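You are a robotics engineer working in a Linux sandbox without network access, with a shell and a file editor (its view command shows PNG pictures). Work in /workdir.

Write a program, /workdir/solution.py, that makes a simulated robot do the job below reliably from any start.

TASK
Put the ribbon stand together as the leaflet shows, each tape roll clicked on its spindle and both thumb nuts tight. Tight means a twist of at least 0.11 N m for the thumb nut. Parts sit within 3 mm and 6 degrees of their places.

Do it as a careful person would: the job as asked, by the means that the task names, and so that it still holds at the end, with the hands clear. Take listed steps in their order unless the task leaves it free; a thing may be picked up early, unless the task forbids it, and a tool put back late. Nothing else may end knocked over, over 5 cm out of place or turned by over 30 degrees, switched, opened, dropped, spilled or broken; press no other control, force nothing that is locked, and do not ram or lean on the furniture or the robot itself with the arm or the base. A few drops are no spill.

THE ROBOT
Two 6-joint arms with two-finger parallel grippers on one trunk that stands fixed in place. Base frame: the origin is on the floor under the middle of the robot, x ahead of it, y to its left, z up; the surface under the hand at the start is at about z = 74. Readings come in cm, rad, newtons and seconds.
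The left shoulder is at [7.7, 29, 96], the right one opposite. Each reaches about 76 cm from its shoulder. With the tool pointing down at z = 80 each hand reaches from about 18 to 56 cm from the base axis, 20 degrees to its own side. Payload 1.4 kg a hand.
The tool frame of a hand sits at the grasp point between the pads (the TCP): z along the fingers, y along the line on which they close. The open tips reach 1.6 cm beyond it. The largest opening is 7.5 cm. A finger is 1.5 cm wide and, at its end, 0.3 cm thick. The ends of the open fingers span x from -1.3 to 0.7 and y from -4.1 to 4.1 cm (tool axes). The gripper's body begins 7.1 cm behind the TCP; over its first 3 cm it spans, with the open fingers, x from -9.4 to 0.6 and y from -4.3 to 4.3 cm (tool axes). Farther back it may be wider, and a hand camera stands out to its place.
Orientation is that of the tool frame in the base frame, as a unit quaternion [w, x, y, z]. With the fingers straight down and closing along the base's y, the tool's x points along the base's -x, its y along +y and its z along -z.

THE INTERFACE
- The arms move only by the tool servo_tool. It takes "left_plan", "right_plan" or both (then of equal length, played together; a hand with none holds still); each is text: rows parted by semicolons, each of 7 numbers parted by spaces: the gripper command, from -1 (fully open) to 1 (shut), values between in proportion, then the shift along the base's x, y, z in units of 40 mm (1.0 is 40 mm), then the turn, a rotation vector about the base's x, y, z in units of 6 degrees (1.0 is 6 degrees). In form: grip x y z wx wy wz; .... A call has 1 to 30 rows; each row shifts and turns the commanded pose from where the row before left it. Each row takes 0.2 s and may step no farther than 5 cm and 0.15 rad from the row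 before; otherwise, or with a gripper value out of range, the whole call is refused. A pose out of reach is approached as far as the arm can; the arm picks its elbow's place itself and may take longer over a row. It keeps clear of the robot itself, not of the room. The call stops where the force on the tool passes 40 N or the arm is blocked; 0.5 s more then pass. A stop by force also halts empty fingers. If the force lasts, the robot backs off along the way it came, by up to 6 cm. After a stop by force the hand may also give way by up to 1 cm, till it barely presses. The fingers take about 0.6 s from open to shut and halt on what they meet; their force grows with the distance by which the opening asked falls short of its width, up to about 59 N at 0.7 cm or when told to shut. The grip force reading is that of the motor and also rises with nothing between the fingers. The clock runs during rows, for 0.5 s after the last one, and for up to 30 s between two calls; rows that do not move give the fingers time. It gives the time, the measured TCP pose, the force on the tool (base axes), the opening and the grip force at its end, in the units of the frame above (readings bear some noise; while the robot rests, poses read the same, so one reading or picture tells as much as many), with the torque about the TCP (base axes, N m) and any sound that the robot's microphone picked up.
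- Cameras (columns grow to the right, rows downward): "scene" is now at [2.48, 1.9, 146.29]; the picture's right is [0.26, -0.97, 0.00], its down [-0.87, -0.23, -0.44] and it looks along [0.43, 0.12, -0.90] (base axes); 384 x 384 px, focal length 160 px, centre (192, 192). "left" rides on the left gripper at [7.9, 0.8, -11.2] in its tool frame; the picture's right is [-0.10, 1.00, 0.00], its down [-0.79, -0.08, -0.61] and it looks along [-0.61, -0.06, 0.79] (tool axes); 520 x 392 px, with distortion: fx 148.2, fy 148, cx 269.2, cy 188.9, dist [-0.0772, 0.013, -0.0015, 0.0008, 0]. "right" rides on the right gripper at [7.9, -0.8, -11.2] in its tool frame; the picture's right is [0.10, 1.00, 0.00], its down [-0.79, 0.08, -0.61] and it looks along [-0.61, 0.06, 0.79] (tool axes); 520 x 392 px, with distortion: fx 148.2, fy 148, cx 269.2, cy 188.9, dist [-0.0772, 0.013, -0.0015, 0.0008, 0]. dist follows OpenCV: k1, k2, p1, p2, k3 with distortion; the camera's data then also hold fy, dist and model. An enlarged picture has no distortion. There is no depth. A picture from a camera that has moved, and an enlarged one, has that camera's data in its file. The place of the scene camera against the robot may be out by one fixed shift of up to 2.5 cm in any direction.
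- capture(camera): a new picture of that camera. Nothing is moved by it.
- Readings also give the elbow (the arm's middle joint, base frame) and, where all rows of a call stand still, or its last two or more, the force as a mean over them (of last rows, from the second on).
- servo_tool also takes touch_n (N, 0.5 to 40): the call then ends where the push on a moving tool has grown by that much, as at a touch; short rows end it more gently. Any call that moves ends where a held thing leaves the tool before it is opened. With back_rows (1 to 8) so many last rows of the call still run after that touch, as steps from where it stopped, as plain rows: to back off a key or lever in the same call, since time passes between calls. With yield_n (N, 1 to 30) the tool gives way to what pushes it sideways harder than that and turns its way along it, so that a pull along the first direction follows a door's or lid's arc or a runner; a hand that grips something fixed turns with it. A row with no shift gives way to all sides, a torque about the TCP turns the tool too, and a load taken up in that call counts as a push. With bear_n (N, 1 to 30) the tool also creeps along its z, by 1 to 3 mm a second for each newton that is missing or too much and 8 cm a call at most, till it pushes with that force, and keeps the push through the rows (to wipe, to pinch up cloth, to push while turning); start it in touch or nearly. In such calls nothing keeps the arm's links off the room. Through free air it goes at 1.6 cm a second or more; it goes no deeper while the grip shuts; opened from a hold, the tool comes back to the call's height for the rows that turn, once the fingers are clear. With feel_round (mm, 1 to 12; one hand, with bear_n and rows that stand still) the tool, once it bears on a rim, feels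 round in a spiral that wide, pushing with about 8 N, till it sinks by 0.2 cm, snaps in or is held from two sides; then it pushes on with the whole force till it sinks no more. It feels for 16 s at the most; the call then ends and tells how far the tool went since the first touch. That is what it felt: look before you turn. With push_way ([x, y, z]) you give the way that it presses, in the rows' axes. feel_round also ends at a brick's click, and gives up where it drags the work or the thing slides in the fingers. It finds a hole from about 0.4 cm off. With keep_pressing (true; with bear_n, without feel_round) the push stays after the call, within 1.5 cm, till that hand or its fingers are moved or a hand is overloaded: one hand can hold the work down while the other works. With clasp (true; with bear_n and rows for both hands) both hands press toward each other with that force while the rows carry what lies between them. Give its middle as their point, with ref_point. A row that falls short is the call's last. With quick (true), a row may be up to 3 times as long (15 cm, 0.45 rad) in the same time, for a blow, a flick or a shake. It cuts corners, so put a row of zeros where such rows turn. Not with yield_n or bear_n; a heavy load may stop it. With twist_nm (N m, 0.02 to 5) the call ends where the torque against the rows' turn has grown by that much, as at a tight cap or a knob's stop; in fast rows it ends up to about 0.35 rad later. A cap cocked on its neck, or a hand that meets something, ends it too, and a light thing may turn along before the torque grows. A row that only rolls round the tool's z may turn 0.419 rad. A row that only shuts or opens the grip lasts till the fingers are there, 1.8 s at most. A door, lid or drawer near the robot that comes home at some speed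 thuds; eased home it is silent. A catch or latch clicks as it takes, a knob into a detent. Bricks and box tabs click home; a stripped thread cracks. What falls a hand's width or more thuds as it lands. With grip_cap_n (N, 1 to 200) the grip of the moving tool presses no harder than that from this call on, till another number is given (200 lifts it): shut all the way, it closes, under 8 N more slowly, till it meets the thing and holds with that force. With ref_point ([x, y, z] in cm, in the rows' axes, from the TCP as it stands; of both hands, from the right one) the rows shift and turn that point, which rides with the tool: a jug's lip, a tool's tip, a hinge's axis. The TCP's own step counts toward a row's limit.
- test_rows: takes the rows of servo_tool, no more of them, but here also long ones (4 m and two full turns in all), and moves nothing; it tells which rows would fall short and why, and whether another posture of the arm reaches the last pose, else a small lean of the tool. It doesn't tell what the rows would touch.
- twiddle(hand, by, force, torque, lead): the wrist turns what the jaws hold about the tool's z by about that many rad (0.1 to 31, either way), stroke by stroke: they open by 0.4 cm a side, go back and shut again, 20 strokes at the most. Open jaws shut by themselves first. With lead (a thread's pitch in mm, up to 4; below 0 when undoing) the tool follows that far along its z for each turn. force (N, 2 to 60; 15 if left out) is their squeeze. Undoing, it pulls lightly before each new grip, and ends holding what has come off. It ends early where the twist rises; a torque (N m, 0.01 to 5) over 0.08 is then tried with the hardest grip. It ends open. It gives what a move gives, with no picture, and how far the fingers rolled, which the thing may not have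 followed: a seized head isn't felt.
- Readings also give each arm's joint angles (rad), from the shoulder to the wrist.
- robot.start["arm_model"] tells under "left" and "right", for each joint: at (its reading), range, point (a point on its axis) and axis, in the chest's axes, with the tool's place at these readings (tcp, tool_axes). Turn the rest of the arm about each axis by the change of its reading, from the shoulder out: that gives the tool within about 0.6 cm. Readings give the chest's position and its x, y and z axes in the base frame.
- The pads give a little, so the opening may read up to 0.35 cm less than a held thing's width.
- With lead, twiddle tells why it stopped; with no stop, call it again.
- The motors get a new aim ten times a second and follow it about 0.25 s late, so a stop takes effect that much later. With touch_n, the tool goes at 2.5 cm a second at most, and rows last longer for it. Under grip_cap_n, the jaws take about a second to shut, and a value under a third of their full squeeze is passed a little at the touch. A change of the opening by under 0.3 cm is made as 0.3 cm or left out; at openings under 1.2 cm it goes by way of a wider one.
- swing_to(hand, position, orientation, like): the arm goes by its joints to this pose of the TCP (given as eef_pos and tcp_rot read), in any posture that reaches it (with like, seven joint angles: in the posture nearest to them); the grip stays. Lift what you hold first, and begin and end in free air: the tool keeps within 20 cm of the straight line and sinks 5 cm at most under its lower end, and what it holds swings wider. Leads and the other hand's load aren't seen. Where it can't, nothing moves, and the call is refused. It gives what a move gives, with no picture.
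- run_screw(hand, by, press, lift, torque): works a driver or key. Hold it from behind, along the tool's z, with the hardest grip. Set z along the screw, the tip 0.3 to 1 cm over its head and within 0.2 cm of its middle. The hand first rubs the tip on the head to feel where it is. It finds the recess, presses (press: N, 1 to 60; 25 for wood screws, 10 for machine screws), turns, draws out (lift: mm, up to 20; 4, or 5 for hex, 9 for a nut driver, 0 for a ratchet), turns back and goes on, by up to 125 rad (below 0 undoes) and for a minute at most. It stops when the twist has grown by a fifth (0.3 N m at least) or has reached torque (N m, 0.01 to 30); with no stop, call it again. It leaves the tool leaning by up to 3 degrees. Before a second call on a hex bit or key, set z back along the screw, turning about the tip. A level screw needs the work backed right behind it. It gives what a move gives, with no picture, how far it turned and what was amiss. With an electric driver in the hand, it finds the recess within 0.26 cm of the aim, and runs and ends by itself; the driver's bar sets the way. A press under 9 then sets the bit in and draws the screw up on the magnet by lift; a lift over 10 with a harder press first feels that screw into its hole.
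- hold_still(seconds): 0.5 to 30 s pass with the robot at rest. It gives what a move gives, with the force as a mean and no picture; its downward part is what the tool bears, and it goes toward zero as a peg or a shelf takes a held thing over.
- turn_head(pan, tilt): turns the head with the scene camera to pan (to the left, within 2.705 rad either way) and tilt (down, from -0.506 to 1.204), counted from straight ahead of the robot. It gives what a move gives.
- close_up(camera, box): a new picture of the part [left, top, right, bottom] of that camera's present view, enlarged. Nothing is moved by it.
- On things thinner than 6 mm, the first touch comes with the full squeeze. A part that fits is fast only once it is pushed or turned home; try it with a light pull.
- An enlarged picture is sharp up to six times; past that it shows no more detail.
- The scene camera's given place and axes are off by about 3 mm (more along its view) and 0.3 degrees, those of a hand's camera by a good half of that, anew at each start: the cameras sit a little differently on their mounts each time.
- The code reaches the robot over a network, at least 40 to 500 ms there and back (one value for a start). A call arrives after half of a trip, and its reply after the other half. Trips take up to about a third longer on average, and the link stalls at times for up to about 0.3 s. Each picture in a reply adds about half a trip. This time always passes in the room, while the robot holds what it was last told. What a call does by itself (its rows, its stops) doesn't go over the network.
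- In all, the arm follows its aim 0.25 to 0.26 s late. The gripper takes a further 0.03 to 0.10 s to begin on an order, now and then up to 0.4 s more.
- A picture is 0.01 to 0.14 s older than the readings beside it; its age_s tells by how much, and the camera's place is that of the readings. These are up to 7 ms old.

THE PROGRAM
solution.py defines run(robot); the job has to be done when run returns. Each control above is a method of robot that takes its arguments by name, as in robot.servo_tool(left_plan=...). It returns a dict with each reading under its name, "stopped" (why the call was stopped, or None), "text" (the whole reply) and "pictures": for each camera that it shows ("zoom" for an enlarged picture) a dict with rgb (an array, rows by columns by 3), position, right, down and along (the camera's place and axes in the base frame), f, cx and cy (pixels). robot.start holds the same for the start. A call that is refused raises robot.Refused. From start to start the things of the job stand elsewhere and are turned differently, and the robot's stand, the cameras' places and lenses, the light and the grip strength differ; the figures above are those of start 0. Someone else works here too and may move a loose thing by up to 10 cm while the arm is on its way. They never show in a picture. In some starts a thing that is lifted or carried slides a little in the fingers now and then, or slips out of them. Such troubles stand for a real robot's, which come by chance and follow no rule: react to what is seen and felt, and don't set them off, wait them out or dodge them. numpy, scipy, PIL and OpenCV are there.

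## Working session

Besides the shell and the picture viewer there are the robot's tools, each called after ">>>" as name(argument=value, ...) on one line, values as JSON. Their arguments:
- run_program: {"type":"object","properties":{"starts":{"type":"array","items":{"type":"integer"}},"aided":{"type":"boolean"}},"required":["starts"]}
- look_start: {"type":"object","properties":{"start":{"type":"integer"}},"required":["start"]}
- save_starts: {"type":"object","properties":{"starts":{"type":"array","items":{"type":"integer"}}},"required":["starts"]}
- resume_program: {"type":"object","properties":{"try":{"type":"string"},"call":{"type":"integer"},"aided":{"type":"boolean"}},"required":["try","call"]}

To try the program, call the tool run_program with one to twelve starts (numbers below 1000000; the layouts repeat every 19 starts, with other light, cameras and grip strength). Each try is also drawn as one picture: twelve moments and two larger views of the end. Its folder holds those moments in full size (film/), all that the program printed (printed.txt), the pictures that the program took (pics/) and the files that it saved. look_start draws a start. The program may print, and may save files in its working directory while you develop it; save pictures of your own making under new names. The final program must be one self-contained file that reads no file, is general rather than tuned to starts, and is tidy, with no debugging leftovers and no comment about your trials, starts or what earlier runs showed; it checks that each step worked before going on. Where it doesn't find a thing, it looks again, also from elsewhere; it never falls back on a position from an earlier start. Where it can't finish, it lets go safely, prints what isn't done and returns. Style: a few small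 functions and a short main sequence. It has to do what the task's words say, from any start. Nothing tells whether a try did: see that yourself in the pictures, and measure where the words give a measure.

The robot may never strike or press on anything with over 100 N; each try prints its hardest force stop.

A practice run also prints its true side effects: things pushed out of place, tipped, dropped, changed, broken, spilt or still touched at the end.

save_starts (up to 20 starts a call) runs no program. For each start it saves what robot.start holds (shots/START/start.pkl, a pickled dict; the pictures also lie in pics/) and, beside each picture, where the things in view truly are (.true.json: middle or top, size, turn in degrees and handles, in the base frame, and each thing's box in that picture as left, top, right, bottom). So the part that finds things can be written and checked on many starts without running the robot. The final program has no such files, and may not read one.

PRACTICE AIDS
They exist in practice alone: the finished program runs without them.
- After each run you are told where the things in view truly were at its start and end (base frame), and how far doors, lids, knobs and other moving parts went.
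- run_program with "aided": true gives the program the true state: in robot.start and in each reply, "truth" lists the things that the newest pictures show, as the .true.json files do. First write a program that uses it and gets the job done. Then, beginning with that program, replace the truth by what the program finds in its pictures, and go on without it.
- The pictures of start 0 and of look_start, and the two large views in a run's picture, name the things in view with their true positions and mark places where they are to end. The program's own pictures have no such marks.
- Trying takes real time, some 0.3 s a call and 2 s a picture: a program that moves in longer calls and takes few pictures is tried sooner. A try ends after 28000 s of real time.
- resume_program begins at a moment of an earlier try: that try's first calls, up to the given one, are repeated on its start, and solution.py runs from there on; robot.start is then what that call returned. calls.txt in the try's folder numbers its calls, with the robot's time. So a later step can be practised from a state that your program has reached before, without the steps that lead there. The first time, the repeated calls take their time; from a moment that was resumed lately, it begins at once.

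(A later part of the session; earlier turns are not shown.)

>>> run_program(starts=[524,515,503,518,525,526,527,528], aided=true)

```text
start 524: the program ran to its end; ended at 946 s after 879 calls; force stops 0; side effects: none; picture: runs/050_start524/film.png
truly, at the start (base frame, cm): ribbon stand base middle [44.3, 5.0, 78.3], turned -91.0 degrees; stand cheek middle [46.5, -13.9, 77.7], turned -93.0 degrees; stand cheek middle [46.3, -18.0, 77.7], turned -93.0 degrees; stand cheek middle [46.1, -22.2, 77.7], turned -93.0 degrees; tear bar middle [37.7, -18.6, 76.5], turned -93.0 degrees; tape spindle middle [33.1, -14.4, 77.0], turned -93.0 degrees; tape spindle middle [32.7, -21.9, 77.0], turned -93.0 degrees; pink ribbon spool middle [63.4, 35.7, 75.1], turned 66.0 degrees; gold ribbon spool middle [46.9, 25.7, 75.1], turned -165.0 degrees; purple ribbon spool middle [29.3, 16.0, 75.1], turned 158.0 degrees; teal ribbon spool middle [58.0, 3.3, 75.1], turned -55.0 degrees; spacer ring middle [27.1, -14.1, 77.0], turned -93.0 degrees; spacer ring middle [26.7, -21.6, 77.0], turned -93.0 degrees; red tape roll middle [34.6, 25.3, 74.9], turned 0.0 degrees; green tape roll middle [27.8, 0.7, 74.9], turned 172.0 degrees; thumb nut middle [26.1, 25.6, 74.9], turned -100.0 degrees
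truly, at the end (base frame, cm): ribbon stand base middle [40.2, 7.9, 78.3], turned -91.0 degrees; stand cheek middle [39.9, 19.1, 78.1], turned -91.0 degrees; stand cheek middle [39.9, 15.5, 78.1], turned -91.0 degrees; stand cheek middle [39.8, 11.9, 78.1], turned -91.0 degrees; tear bar middle [35.3, 15.6, 80.0], turned -91.0 degrees; tape spindle middle [42.0, 17.1, 80.2], turned 179.0 degrees; tape spindle middle [42.0, 13.5, 80.2], turned 179.0 degrees; pink ribbon spool middle [40.5, 6.1, 77.3], turned 121.0 degrees; gold ribbon spool middle [40.5, -1.4, 77.3], turned 42.0 degrees; purple ribbon spool middle [40.6, 6.1, 80.3], turned -161.0 degrees; teal ribbon spool middle [40.5, -1.3, 80.3], turned -44.0 degrees; spacer ring middle [40.6, 6.1, 78.8], turned 24.0 degrees; spacer ring middle [40.6, -1.4, 78.8], turned -91.0 degrees; red tape roll middle [42.0, 17.1, 80.2], turned 179.0 degrees; green tape roll middle [42.0, 13.5, 80.2], turned 179.0 degrees; thumb nut middle [40.6, 6.1, 83.1], turned 148.0 degrees
The ribbon stand is put together.

start 515: the program ran to its end; ended at 922 s after 919 calls; force stops 0; side effects: none; picture: runs/050_start515/film.png
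truly, at the start (base frame, cm): ribbon stand base middle [53.6, 4.8, 78.3], turned -47.0 degrees; stand cheek middle [53.2, -15.3, 77.7], turned -93.0 degrees; stand cheek middle [53.0, -19.5, 77.7], turned -93.0 degrees; stand cheek middle [52.7, -23.7, 77.7], turned -93.0 degrees; tear bar middle [44.3, -20.1, 76.5], turned -93.0 degrees; tape spindle middle [39.7, -15.8, 77.0], turned -93.0 degrees; tape spindle middle [39.3, -23.3, 77.0], turned -93.0 degrees; pink ribbon spool middle [38.0, 27.9, 75.1], turned 139.0 degrees; gold ribbon spool middle [45.2, 37.7, 75.1], turned -94.0 degrees; purple ribbon spool middle [71.3, 36.5, 75.1], turned 111.0 degrees; teal ribbon spool middle [58.2, 30.5, 75.1], turned -55.0 degrees; spacer ring middle [33.7, -15.5, 77.0], turned -93.0 degrees; spacer ring middle [33.3, -23.0, 77.0], turned -93.0 degrees; red tape roll middle [33.5, 3.1, 74.9], turned -86.0 degrees; green tape roll middle [35.0, -5.7, 74.9], turned 90.0 degrees; thumb nut middle [34.7, 11.7, 74.9], turned -72.0 degrees
truly, at the end (base frame, cm): ribbon stand base middle [39.5, 15.4, 78.3], turned -13.0 degrees; stand cheek middle [28.5, 17.5, 78.1], turned -12.0 degrees; stand cheek middle [32.0, 16.7, 78.1], turned -13.0 degrees; stand cheek middle [35.5, 15.9, 78.1], turned -13.0 degrees; tear bar middle [31.0, 12.3, 80.0], turned 167.0 degrees; tape spindle middle [30.9, 19.3, 80.2], turned -103.0 degrees; tape spindle middle [34.4, 18.5, 80.2], turned -103.0 degrees; pink ribbon spool middle [41.4, 15.6, 77.3], turned 114.0 degrees; gold ribbon spool middle [48.7, 13.9, 77.3], turned -150.0 degrees; purple ribbon spool middle [41.5, 15.5, 80.3], turned 55.0 degrees; teal ribbon spool middle [48.6, 13.9, 80.3], turned -7.0 degrees; spacer ring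 middle [41.3, 15.5, 78.8], turned 107.0 degrees; spacer ring middle [48.7, 13.9, 78.8], turned 2.0 degrees; red tape roll middle [30.9, 19.3, 80.2], turned -103.0 degrees; green tape roll middle [34.4, 18.5, 80.2], turned 77.0 degrees; thumb nut middle [41.4, 15.5, 83.1], turned -73.0 degrees
The ribbon stand is put together.

start 503: the program ran to its end; ended at 514 s after 515 calls; force stops 0; side effects: none; picture: runs/050_start503/film.png
truly, at the start (base frame, cm): ribbon stand base middle [45.5, 6.0, 78.3], turned -90.0 degrees; stand cheek middle [48.3, -12.4, 77.7], turned -90.0 degrees; stand cheek middle [48.3, -16.6, 77.7], turned -90.0 degrees; stand cheek middle [48.3, -20.8, 77.7], turned -90.0 degrees; tear bar middle [39.7, -17.6, 76.5], turned -90.0 degrees; tape spindle middle [34.9, -13.6, 77.0], turned -90.0 degrees; tape spindle middle [34.9, -21.1, 77.0], turned -90.0 degrees; pink ribbon spool middle [60.2, 30.2, 75.1], turned -136.0 degrees; gold ribbon spool middle [25.3, 33.5, 75.1], turned -57.0 degrees; purple ribbon spool middle [34.5, 36.0, 75.1], turned -96.0 degrees; teal ribbon spool middle [50.7, 25.6, 75.1], turned -83.0 degrees; spacer ring middle [28.9, -13.6, 77.0], turned -90.0 degrees; spacer ring middle [28.9, -21.1, 77.0], turned -90.0 degrees; red tape roll middle [31.3, 11.1, 74.9], turned -102.0 degrees; green tape roll middle [25.8, 0.4, 74.9], turned -144.0 degrees; thumb nut middle [55.3, 0.4, 74.9], turned 88.0 degrees
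truly, at the end (base frame, cm): ribbon stand base middle [36.2, 7.5, 78.3], turned -79.0 degrees; stand cheek middle [33.7, 18.4, 78.1], turned -79.0 degrees; stand cheek middle [34.4, 14.9, 78.1], turned -79.0 degrees; stand cheek middle [35.1, 11.3, 78.1], turned -79.0 degrees; tear bar middle [29.9, 13.9, 80.0], turned -79.0 degrees; tape spindle middle [46.7, 6.1, 75.6], turned 30.0 degrees; tape spindle middle [34.9, -21.1, 77.0], turned -90.0 degrees; pink ribbon spool middle [60.2, 30.2, 75.1], turned -136.0 degrees; gold ribbon spool middle [25.3, 33.5, 75.1], turned -57.0 degrees; purple ribbon spool middle [34.5, 36.0, 75.1], turned -96.0 degrees; teal ribbon spool middle [50.8, 25.6, 75.1], turned -83.0 degrees; spacer ring middle [28.9, -13.6, 77.0], turned -90.0 degrees; spacer ring middle [28.9, -21.1, 77.0], turned -90.0 degrees; red tape roll middle [46.7, 6.1, 75.6], turned -145.0 degrees; green tape roll middle [25.8, 0.4, 74.9], turned -144.0 degrees; thumb nut middle [55.3, 0.4, 74.9], turned 88.0 degrees
Setback: the red roll is not where it was.
Setback: no hand can get at the red roll.
Setback: no hand can get at the red roll.
Setback: no hand can get at the red roll.
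Setback: no hand can get at the red roll.
Setback: no hand can get at the red roll.
Setback: no hand can get at the red roll.
Setback: no hand can get at the red roll.
Setback: no hand can get at the red roll.
Setback: no hand can get at the red roll.
Setback: no hand can get at the red roll.
Setback: no hand can get at the red roll.
Setback: no hand can get at the red roll.
Setback: no hand can get at the red roll.
Not done: red roll, green roll, pink spool, gold spool, ring 1, ring 2, purple spool, teal spool, nut 1, nut 2.

start 518: the program ran to its end; ended at 1511 s after 1193 calls; force stops 0; side effects: none; picture: runs/050_start518/film.png
truly, at the start (base frame, cm): ribbon stand base middle [51.8, -4.1, 78.3], turned -91.0 degrees; stand cheek middle [54.3, -24.1, 77.7], turned -90.0 degrees; stand cheek middle [54.3, -28.3, 77.7], turned -90.0 degrees; stand cheek middle [54.3, -32.5, 77.7], turned -90.0 degrees; tear bar middle [45.7, -29.3, 76.5], turned -90.0 degrees; tape spindle middle [40.9, -25.4, 77.0], turned -90.0 degrees; tape spindle middle [40.9, -32.9, 77.0], turned -90.0 degrees; pink ribbon spool middle [59.4, 27.2, 75.1], turned 154.0 degrees; gold ribbon spool middle [48.4, 21.0, 75.1], turned -63.0 degrees; purple ribbon spool middle [37.8, 9.3, 75.1], turned 91.0 degrees; teal ribbon spool middle [63.8, 17.7, 75.1], turned 172.0 degrees; spacer ring middle [34.9, -25.4, 77.0], turned -90.0 degrees; spacer ring middle [34.9, -32.9, 77.0], turned -90.0 degrees; red tape roll middle [31.4, -3.0, 74.9], turned 176.0 degrees; green tape roll middle [33.1, -13.5, 74.9], turned -32.0 degrees; thumb nut middle [38.9, 21.7, 74.9], turned -161.0 degrees
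truly, at the end (base frame, cm): ribbon stand base middle [43.7, -5.7, 78.3], turned -87.0 degrees; stand cheek middle [42.8, 5.5, 78.1], turned -87.0 degrees; stand cheek middle [42.9, 1.9, 78.1], turned -87.0 degrees; stand cheek middle [43.1, -1.7, 78.1], turned -87.0 degrees; tear bar middle [38.4, 1.6, 80.0], turned -87.0 degrees; tape spindle middle [45.0, 3.8, 80.2], turned -177.0 degrees; tape spindle middle [45.2, 0.2, 80.2], turned -177.0 degrees; pink ribbon spool middle [44.3, -7.5, 77.3], turned 80.0 degrees; gold ribbon spool middle [44.6, -14.9, 77.3], turned -107.0 degrees; purple ribbon spool middle [44.3, -7.5, 80.3], turned 167.0 degrees; teal ribbon spool middle [44.6, -14.9, 80.3], turned 143.0 degrees; spacer ring middle [44.3, -7.5, 78.8], turned -12.0 degrees; spacer ring middle [44.6, -14.9, 78.8], turned -28.0 degrees; red tape roll middle [45.0, 3.8, 80.2], turned 3.0 degrees; green tape roll middle [45.2, 0.2, 80.2], turned -177.0 degrees; thumb nut middle [44.2, -7.5, 83.1], turned 122.0 degrees
Setback: the right arm was stopped on its way.
Setback: the fingers don't get down to the teal spool.
The ribbon stand is put together.

start 525: the program ran to its end; ended at 1187 s after 1078 calls; force stops 0; side effects: none; picture: runs/050_start525/film.png
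truly, at the start (base frame, cm): ribbon stand base middle [46.5, 14.5, 78.3], turned -91.0 degrees; stand cheek middle [48.0, -4.9, 77.7], turned -88.0 degrees; stand cheek middle [48.1, -9.1, 77.7], turned -88.0 degrees; stand cheek middle [48.3, -13.3, 77.7], turned -88.0 degrees; tear bar middle [39.6, -10.4, 76.5], turned -88.0 degrees; tape spindle middle [34.6, -6.6, 77.0], turned -88.0 degrees; tape spindle middle [34.9, -14.1, 77.0], turned -88.0 degrees; pink ribbon spool middle [48.8, 34.5, 75.1], turned 158.0 degrees; gold ribbon spool middle [60.2, 12.4, 75.1], turned -154.0 degrees; purple ribbon spool middle [44.7, 47.8, 75.1], turned -57.0 degrees; teal ribbon spool middle [34.1, 8.6, 75.1], turned 4.0 degrees; spacer ring middle [28.6, -6.9, 77.0], turned -88.0 degrees; spacer ring middle [29.0, -14.4, 77.0], turned -88.0 degrees; red tape roll middle [24.8, 12.0, 74.9], turned -23.0 degrees; green tape roll middle [26.2, 22.7, 74.9], turned 35.0 degrees; thumb nut middle [60.6, 19.7, 74.9], turned -61.0 degrees
truly, at the end (base frame, cm): ribbon stand base middle [36.7, 13.7, 78.3], turned -92.0 degrees; stand cheek middle [36.6, 24.9, 78.1], turned -92.0 degrees; stand cheek middle [36.5, 21.3, 78.1], turned -92.0 degrees; stand cheek middle [36.4, 17.7, 78.1], turned -92.0 degrees; tear bar middle [31.9, 21.4, 80.0], turned -92.0 degrees; tape spindle middle [38.7, 23.0, 80.2], turned -1.0 degrees; tape spindle middle [38.7, 19.3, 80.2], turned 179.0 degrees; pink ribbon spool middle [37.1, 11.9, 77.3], turned 63.0 degrees; gold ribbon spool middle [36.8, 4.5, 77.3], turned -99.0 degrees; purple ribbon spool middle [37.1, 11.8, 80.3], turned -152.0 degrees; teal ribbon spool middle [36.9, 4.4, 80.3], turned 104.0 degrees; spacer ring middle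 [37.1, 11.9, 78.8], turned 133.0 degrees; spacer ring middle [36.9, 4.5, 78.8], turned 88.0 degrees; red tape roll middle [38.7, 23.0, 80.2], turned -1.0 degrees; green tape roll middle [38.7, 19.3, 80.2], turned -1.0 degrees; thumb nut middle [37.1, 11.9, 83.1], turned -120.0 degrees
Setback: the fingers don't get down to the green roll.
Setback: the fingers don't get down to the green roll.
Setback: the fingers don't get down to the green roll.
Setback: the fingers don't get down to the green roll.
Setback: the fingers don't get down to the green roll.
Setback: the fingers don't get down to the green roll.
Setback: the fingers don't get down to the green roll.
The ribbon stand is put together.

start 526: the program ran to its end; ended at 980 s after 834 calls; force stops 0; side effects: none; picture: runs/050_start526/film.png
truly, at the start (base frame, cm): ribbon stand base middle [40.5, 1.0, 78.3], turned -90.0 degrees; stand cheek middle [44.5, -16.9, 77.7], turned -88.0 degrees; stand cheek middle [44.6, -21.1, 77.7], turned -88.0 degrees; stand cheek middle [44.7, -25.3, 77.7], turned -88.0 degrees; tear bar middle [36.0, -22.3, 76.5], turned -88.0 degrees; tape spindle middle [31.1, -18.5, 77.0], turned -88.0 degrees; tape spindle middle [31.3, -26.0, 77.0], turned -88.0 degrees; pink ribbon spool middle [57.1, 28.6, 75.1], turned 40.0 degrees; gold ribbon spool middle [44.7, 22.4, 75.1], turned 150.0 degrees; purple ribbon spool middle [36.1, 24.3, 75.1], turned 3.0 degrees; teal ribbon spool middle [53.3, -2.8, 75.1], turned 84.0 degrees; spacer ring middle [25.1, -18.6, 77.0], turned -88.0 degrees; spacer ring middle [25.3, -26.1, 77.0], turned -88.0 degrees; red tape roll middle [23.3, 24.1, 74.9], turned -55.0 degrees; green tape roll middle [22.6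, -4.6, 74.9], turned 1.0 degrees; thumb nut middle [21.2, 14.7, 74.9], turned -35.0 degrees
truly, at the end (base frame, cm): ribbon stand base middle [37.8, 5.1, 78.3], turned -80.0 degrees; stand cheek middle [35.5, 16.1, 78.1], turned -80.0 degrees; stand cheek middle [36.1, 12.5, 78.1], turned -80.0 degrees; stand cheek middle [36.7, 9.0, 78.1], turned -80.0 degrees; tear bar middle [31.6, 11.8, 80.0], turned 101.0 degrees; tape spindle middle [38.0, 14.7, 80.2], turned -169.0 degrees; tape spindle middle [38.6, 11.1, 80.2], turned -170.0 degrees; pink ribbon spool middle [38.7, 3.4, 77.3], turned -55.0 degrees; gold ribbon spool middle [39.9, -3.9, 77.3], turned 24.0 degrees; purple ribbon spool middle [38.6, 3.4, 80.3], turned -78.0 degrees; teal ribbon spool middle [40.0, -3.9, 80.3], turned 63.0 degrees; spacer ring middle [38.7, 3.4, 78.8], turned -156.0 degrees; spacer ring middle [40.0, -3.8, 78.8], turned 11.0 degrees; red tape roll middle [38.0, 14.7, 80.2], turned 11.0 degrees; green tape roll middle [38.6, 11.1, 80.2], turned -170.0 degrees; thumb nut middle [39.9, -3.9, 83.1], turned 70.0 degrees
The ribbon stand is put together.

start 527: the program ran to its end; ended at 1167 s after 897 calls; force stops 1, the hardest at 45 N; side effects: none; picture: runs/050_start527/film.png
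truly, at the start (base frame, cm): ribbon stand base middle [44.4, 0.7, 78.3], turned -86.0 degrees; stand cheek middle [46.8, -19.2, 77.7], turned -91.0 degrees; stand cheek middle [46.7, -23.4, 77.7], turned -91.0 degrees; stand cheek middle [46.6, -27.6, 77.7], turned -91.0 degrees; tear bar middle [38.1, -24.3, 76.5], turned -91.0 degrees; tape spindle middle [33.4, -20.2, 77.0], turned -91.0 degrees; tape spindle middle [33.2, -27.7, 77.0], turned -91.0 degrees; pink ribbon spool middle [66.7, 28.1, 75.1], turned -92.0 degrees; gold ribbon spool middle [28.6, 6.3, 75.1], turned 148.0 degrees; purple ribbon spool middle [50.7, 30.0, 75.1], turned 124.0 degrees; teal ribbon spool middle [57.0, 20.7, 75.1], turned 79.0 degrees; spacer ring middle [27.4, -20.1, 77.0], turned -91.0 degrees; spacer ring middle [27.2, -27.6, 77.0], turned -91.0 degrees; red tape roll middle [28.2, 17.8, 74.9], turned 41.0 degrees; green tape roll middle [59.3, -11.5, 74.9], turned 179.0 degrees; thumb nut middle [57.7, 9.3, 74.9], turned 113.0 degrees
truly, at the end (base frame, cm): ribbon stand base middle [39.3, 3.1, 78.3], turned -86.0 degrees; stand cheek middle [38.2, 14.3, 78.1], turned -86.0 degrees; stand cheek middle [38.5, 10.7, 78.1], turned -86.0 degrees; stand cheek middle [38.7, 7.1, 78.1], turned -86.0 degrees; tear bar middle [33.9, 10.4, 80.0], turned 94.0 degrees; tape spindle middle [40.5, 12.6, 80.2], turned -176.0 degrees; tape spindle middle [40.7, 8.9, 80.2], turned -176.0 degrees; pink ribbon spool middle [39.9, 1.3, 77.3], turned 139.0 degrees; gold ribbon spool middle [40.5, -6.0, 77.3], turned 78.0 degrees; purple ribbon spool middle [39.9, 1.3, 80.3], turned 41.0 degrees; teal ribbon spool middle [40.5, -6.1, 80.3], turned -5.0 degrees; spacer ring middle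 [39.9, 1.3, 78.8], turned -161.0 degrees; spacer ring middle [40.4, -6.0, 78.8], turned 79.0 degrees; red tape roll middle [40.5, 12.6, 80.2], turned 4.0 degrees; green tape roll middle [40.7, 8.9, 80.2], turned -176.0 degrees; thumb nut middle [40.0, 1.3, 83.1], turned 34.0 degrees
The ribbon stand is put together.

start 528: the program ran to its end; ended at 1271 s after 922 calls; force stops 0; side effects: none; picture: runs/050_start528/film.png
truly, at the start (base frame, cm): ribbon stand base middle [44.6, 4.0, 78.3], turned -88.0 degrees; stand cheek middle [47.2, -14.4, 77.7], turned -86.0 degrees; stand cheek middle [47.4, -18.6, 77.7], turned -86.0 degrees; stand cheek middle [47.7, -22.8, 77.7], turned -86.0 degrees; tear bar middle [38.9, -20.2, 76.5], turned -86.0 degrees; tape spindle middle [33.9, -16.5, 77.0], turned -86.0 degrees; tape spindle middle [34.3, -24.0, 77.0], turned -86.0 degrees; pink ribbon spool middle [40.2, 37.6, 75.1], turned 119.0 degrees; gold ribbon spool middle [61.2, 36.0, 75.1], turned 127.0 degrees; purple ribbon spool middle [26.5, 29.7, 75.1], turned 146.0 degrees; teal ribbon spool middle [27.0, 19.3, 75.1], turned -142.0 degrees; spacer ring middle [27.9, -16.8, 77.0], turned -86.0 degrees; spacer ring middle [28.3, -24.3, 77.0], turned -86.0 degrees; red tape roll middle [57.6, 14.4, 74.9], turned 75.0 degrees; green tape roll middle [31.0, 8.4, 74.9], turned 136.0 degrees; thumb nut middle [64.1, 26.9, 74.9], turned -97.0 degrees
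truly, at the end (base frame, cm): ribbon stand base middle [36.7, 4.1, 78.3], turned -88.0 degrees; stand cheek middle [35.8, 15.3, 78.1], turned -88.0 degrees; stand cheek middle [36.0, 11.7, 78.1], turned -88.0 degrees; stand cheek middle [36.1, 8.1, 78.1], turned -88.0 degrees; tear bar middle [31.4, 11.5, 80.0], turned -88.0 degrees; tape spindle middle [38.1, 13.5, 80.2], turned -177.0 degrees; tape spindle middle [38.3, 9.9, 80.2], turned -178.0 degrees; pink ribbon spool middle [37.2, 2.2, 77.3], turned -31.0 degrees; gold ribbon spool middle [37.6, -5.0, 77.3], turned -21.0 degrees; purple ribbon spool middle [37.2, 2.2, 80.3], turned 57.0 degrees; teal ribbon spool middle [37.7, -5.1, 80.3], turned 128.0 degrees; spacer ring middle [37.3, 2.2, 78.8], turned -133.0 degrees; spacer ring middle [37.6, -5.1, 78.8], turned 78.0 degrees; red tape roll middle [38.1, 13.5, 80.2], turned 3.0 degrees; green tape roll middle [38.3, 9.9, 80.2], turned 2.0 degrees; thumb nut middle [37.2, 2.3, 83.1], turned -177.0 degrees
The ribbon stand is put together.
```

```bash
cd /workdir && ls dev dev/src && wc -l dev/src/* && sh tmp/ev.sh 050 | cut -c1-220 | head -100
```

```text
dev:
DROPS.off
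NONUTS
NONUTS.off
__pycache__
ak.py
build.sh
debug.py
dl.py
ef.py
kin.py
main.py
pt.py
src
sub.py
vis.py

dev/src:
1_geometry.py
2_vision.py
3_robot.py
4_survey.py
5_plan.py
6_cell.py
7_skills.py
8_main.py
  227 dev/src/1_geometry.py
  124 dev/src/2_vision.py
  198 dev/src/3_robot.py
  170 dev/src/4_survey.py
  205 dev/src/5_plan.py
  203 dev/src/6_cell.py
  384 dev/src/7_skills.py
   97 dev/src/8_main.py
 1608 total
## 050_start503
[164 cheek 2] w w w [305 red] snap 390 FAIL:the red roll is not where it was RECOG red roll q [1.9 1.9 1.9 1.8] #78 [47. 6.5 75.5] tilt 14 417 FAIL:no hand can get at the red roll 429 FAIL:no hand can get at the red roll
## 050_start515
[40 site_base] 85 STOP:the arm was blocked one RECOG nut 2 q [1.9 1.8 1.8 1.6] #16 [27.1 26.9 75. ] tilt 1 [609 ring 1] 651 SLID ring 1 [ 0. 0. -0. 4.9 -9.9 0. ] [825 nut 1] w w w [868 nut 2] w w w [907 retire] END 921.7
## 050_start518
[131 cheek 1] 145 STOP:the held thing left the tool 145 FAIL:the right arm was stopped on its way RECOG cheek 1 q [1.8 1.8 1.8 1.7] #23 [54. -27.1 78.2] tilt 48 [561 green] snap w w w [934 teal] T:body arm is stretched; 
## 050_start524
[267 red] snap w [776 nut 1] w w w [817 nut 2] w w w [864 retire] END 944.4
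## 050_start525
[153 cheek 2] w w [407 green] T:body 415 FAIL:the fingers don't get down to the green roll T:body 432 FAIL:the fingers don't get down to the green roll T:body 450 FAIL:the fingers don't get down to the green roll T:body 
## 050_start526
[736 nut 1] w w w [777 nut 2] w w w [819 retire] END 976.8
## 050_start527
[142 cheek 2] w w w w w [404 green] snap 436 STOP:the force on the tool passed its limit at 45 N (the readings are from T:body force on the tool p [834 nut 2] w w w [883 retire] END 1162.2
## 050_start528
[815 nut 1] w w w [866 nut 2] w w w [909 retire] END 1265.5
```

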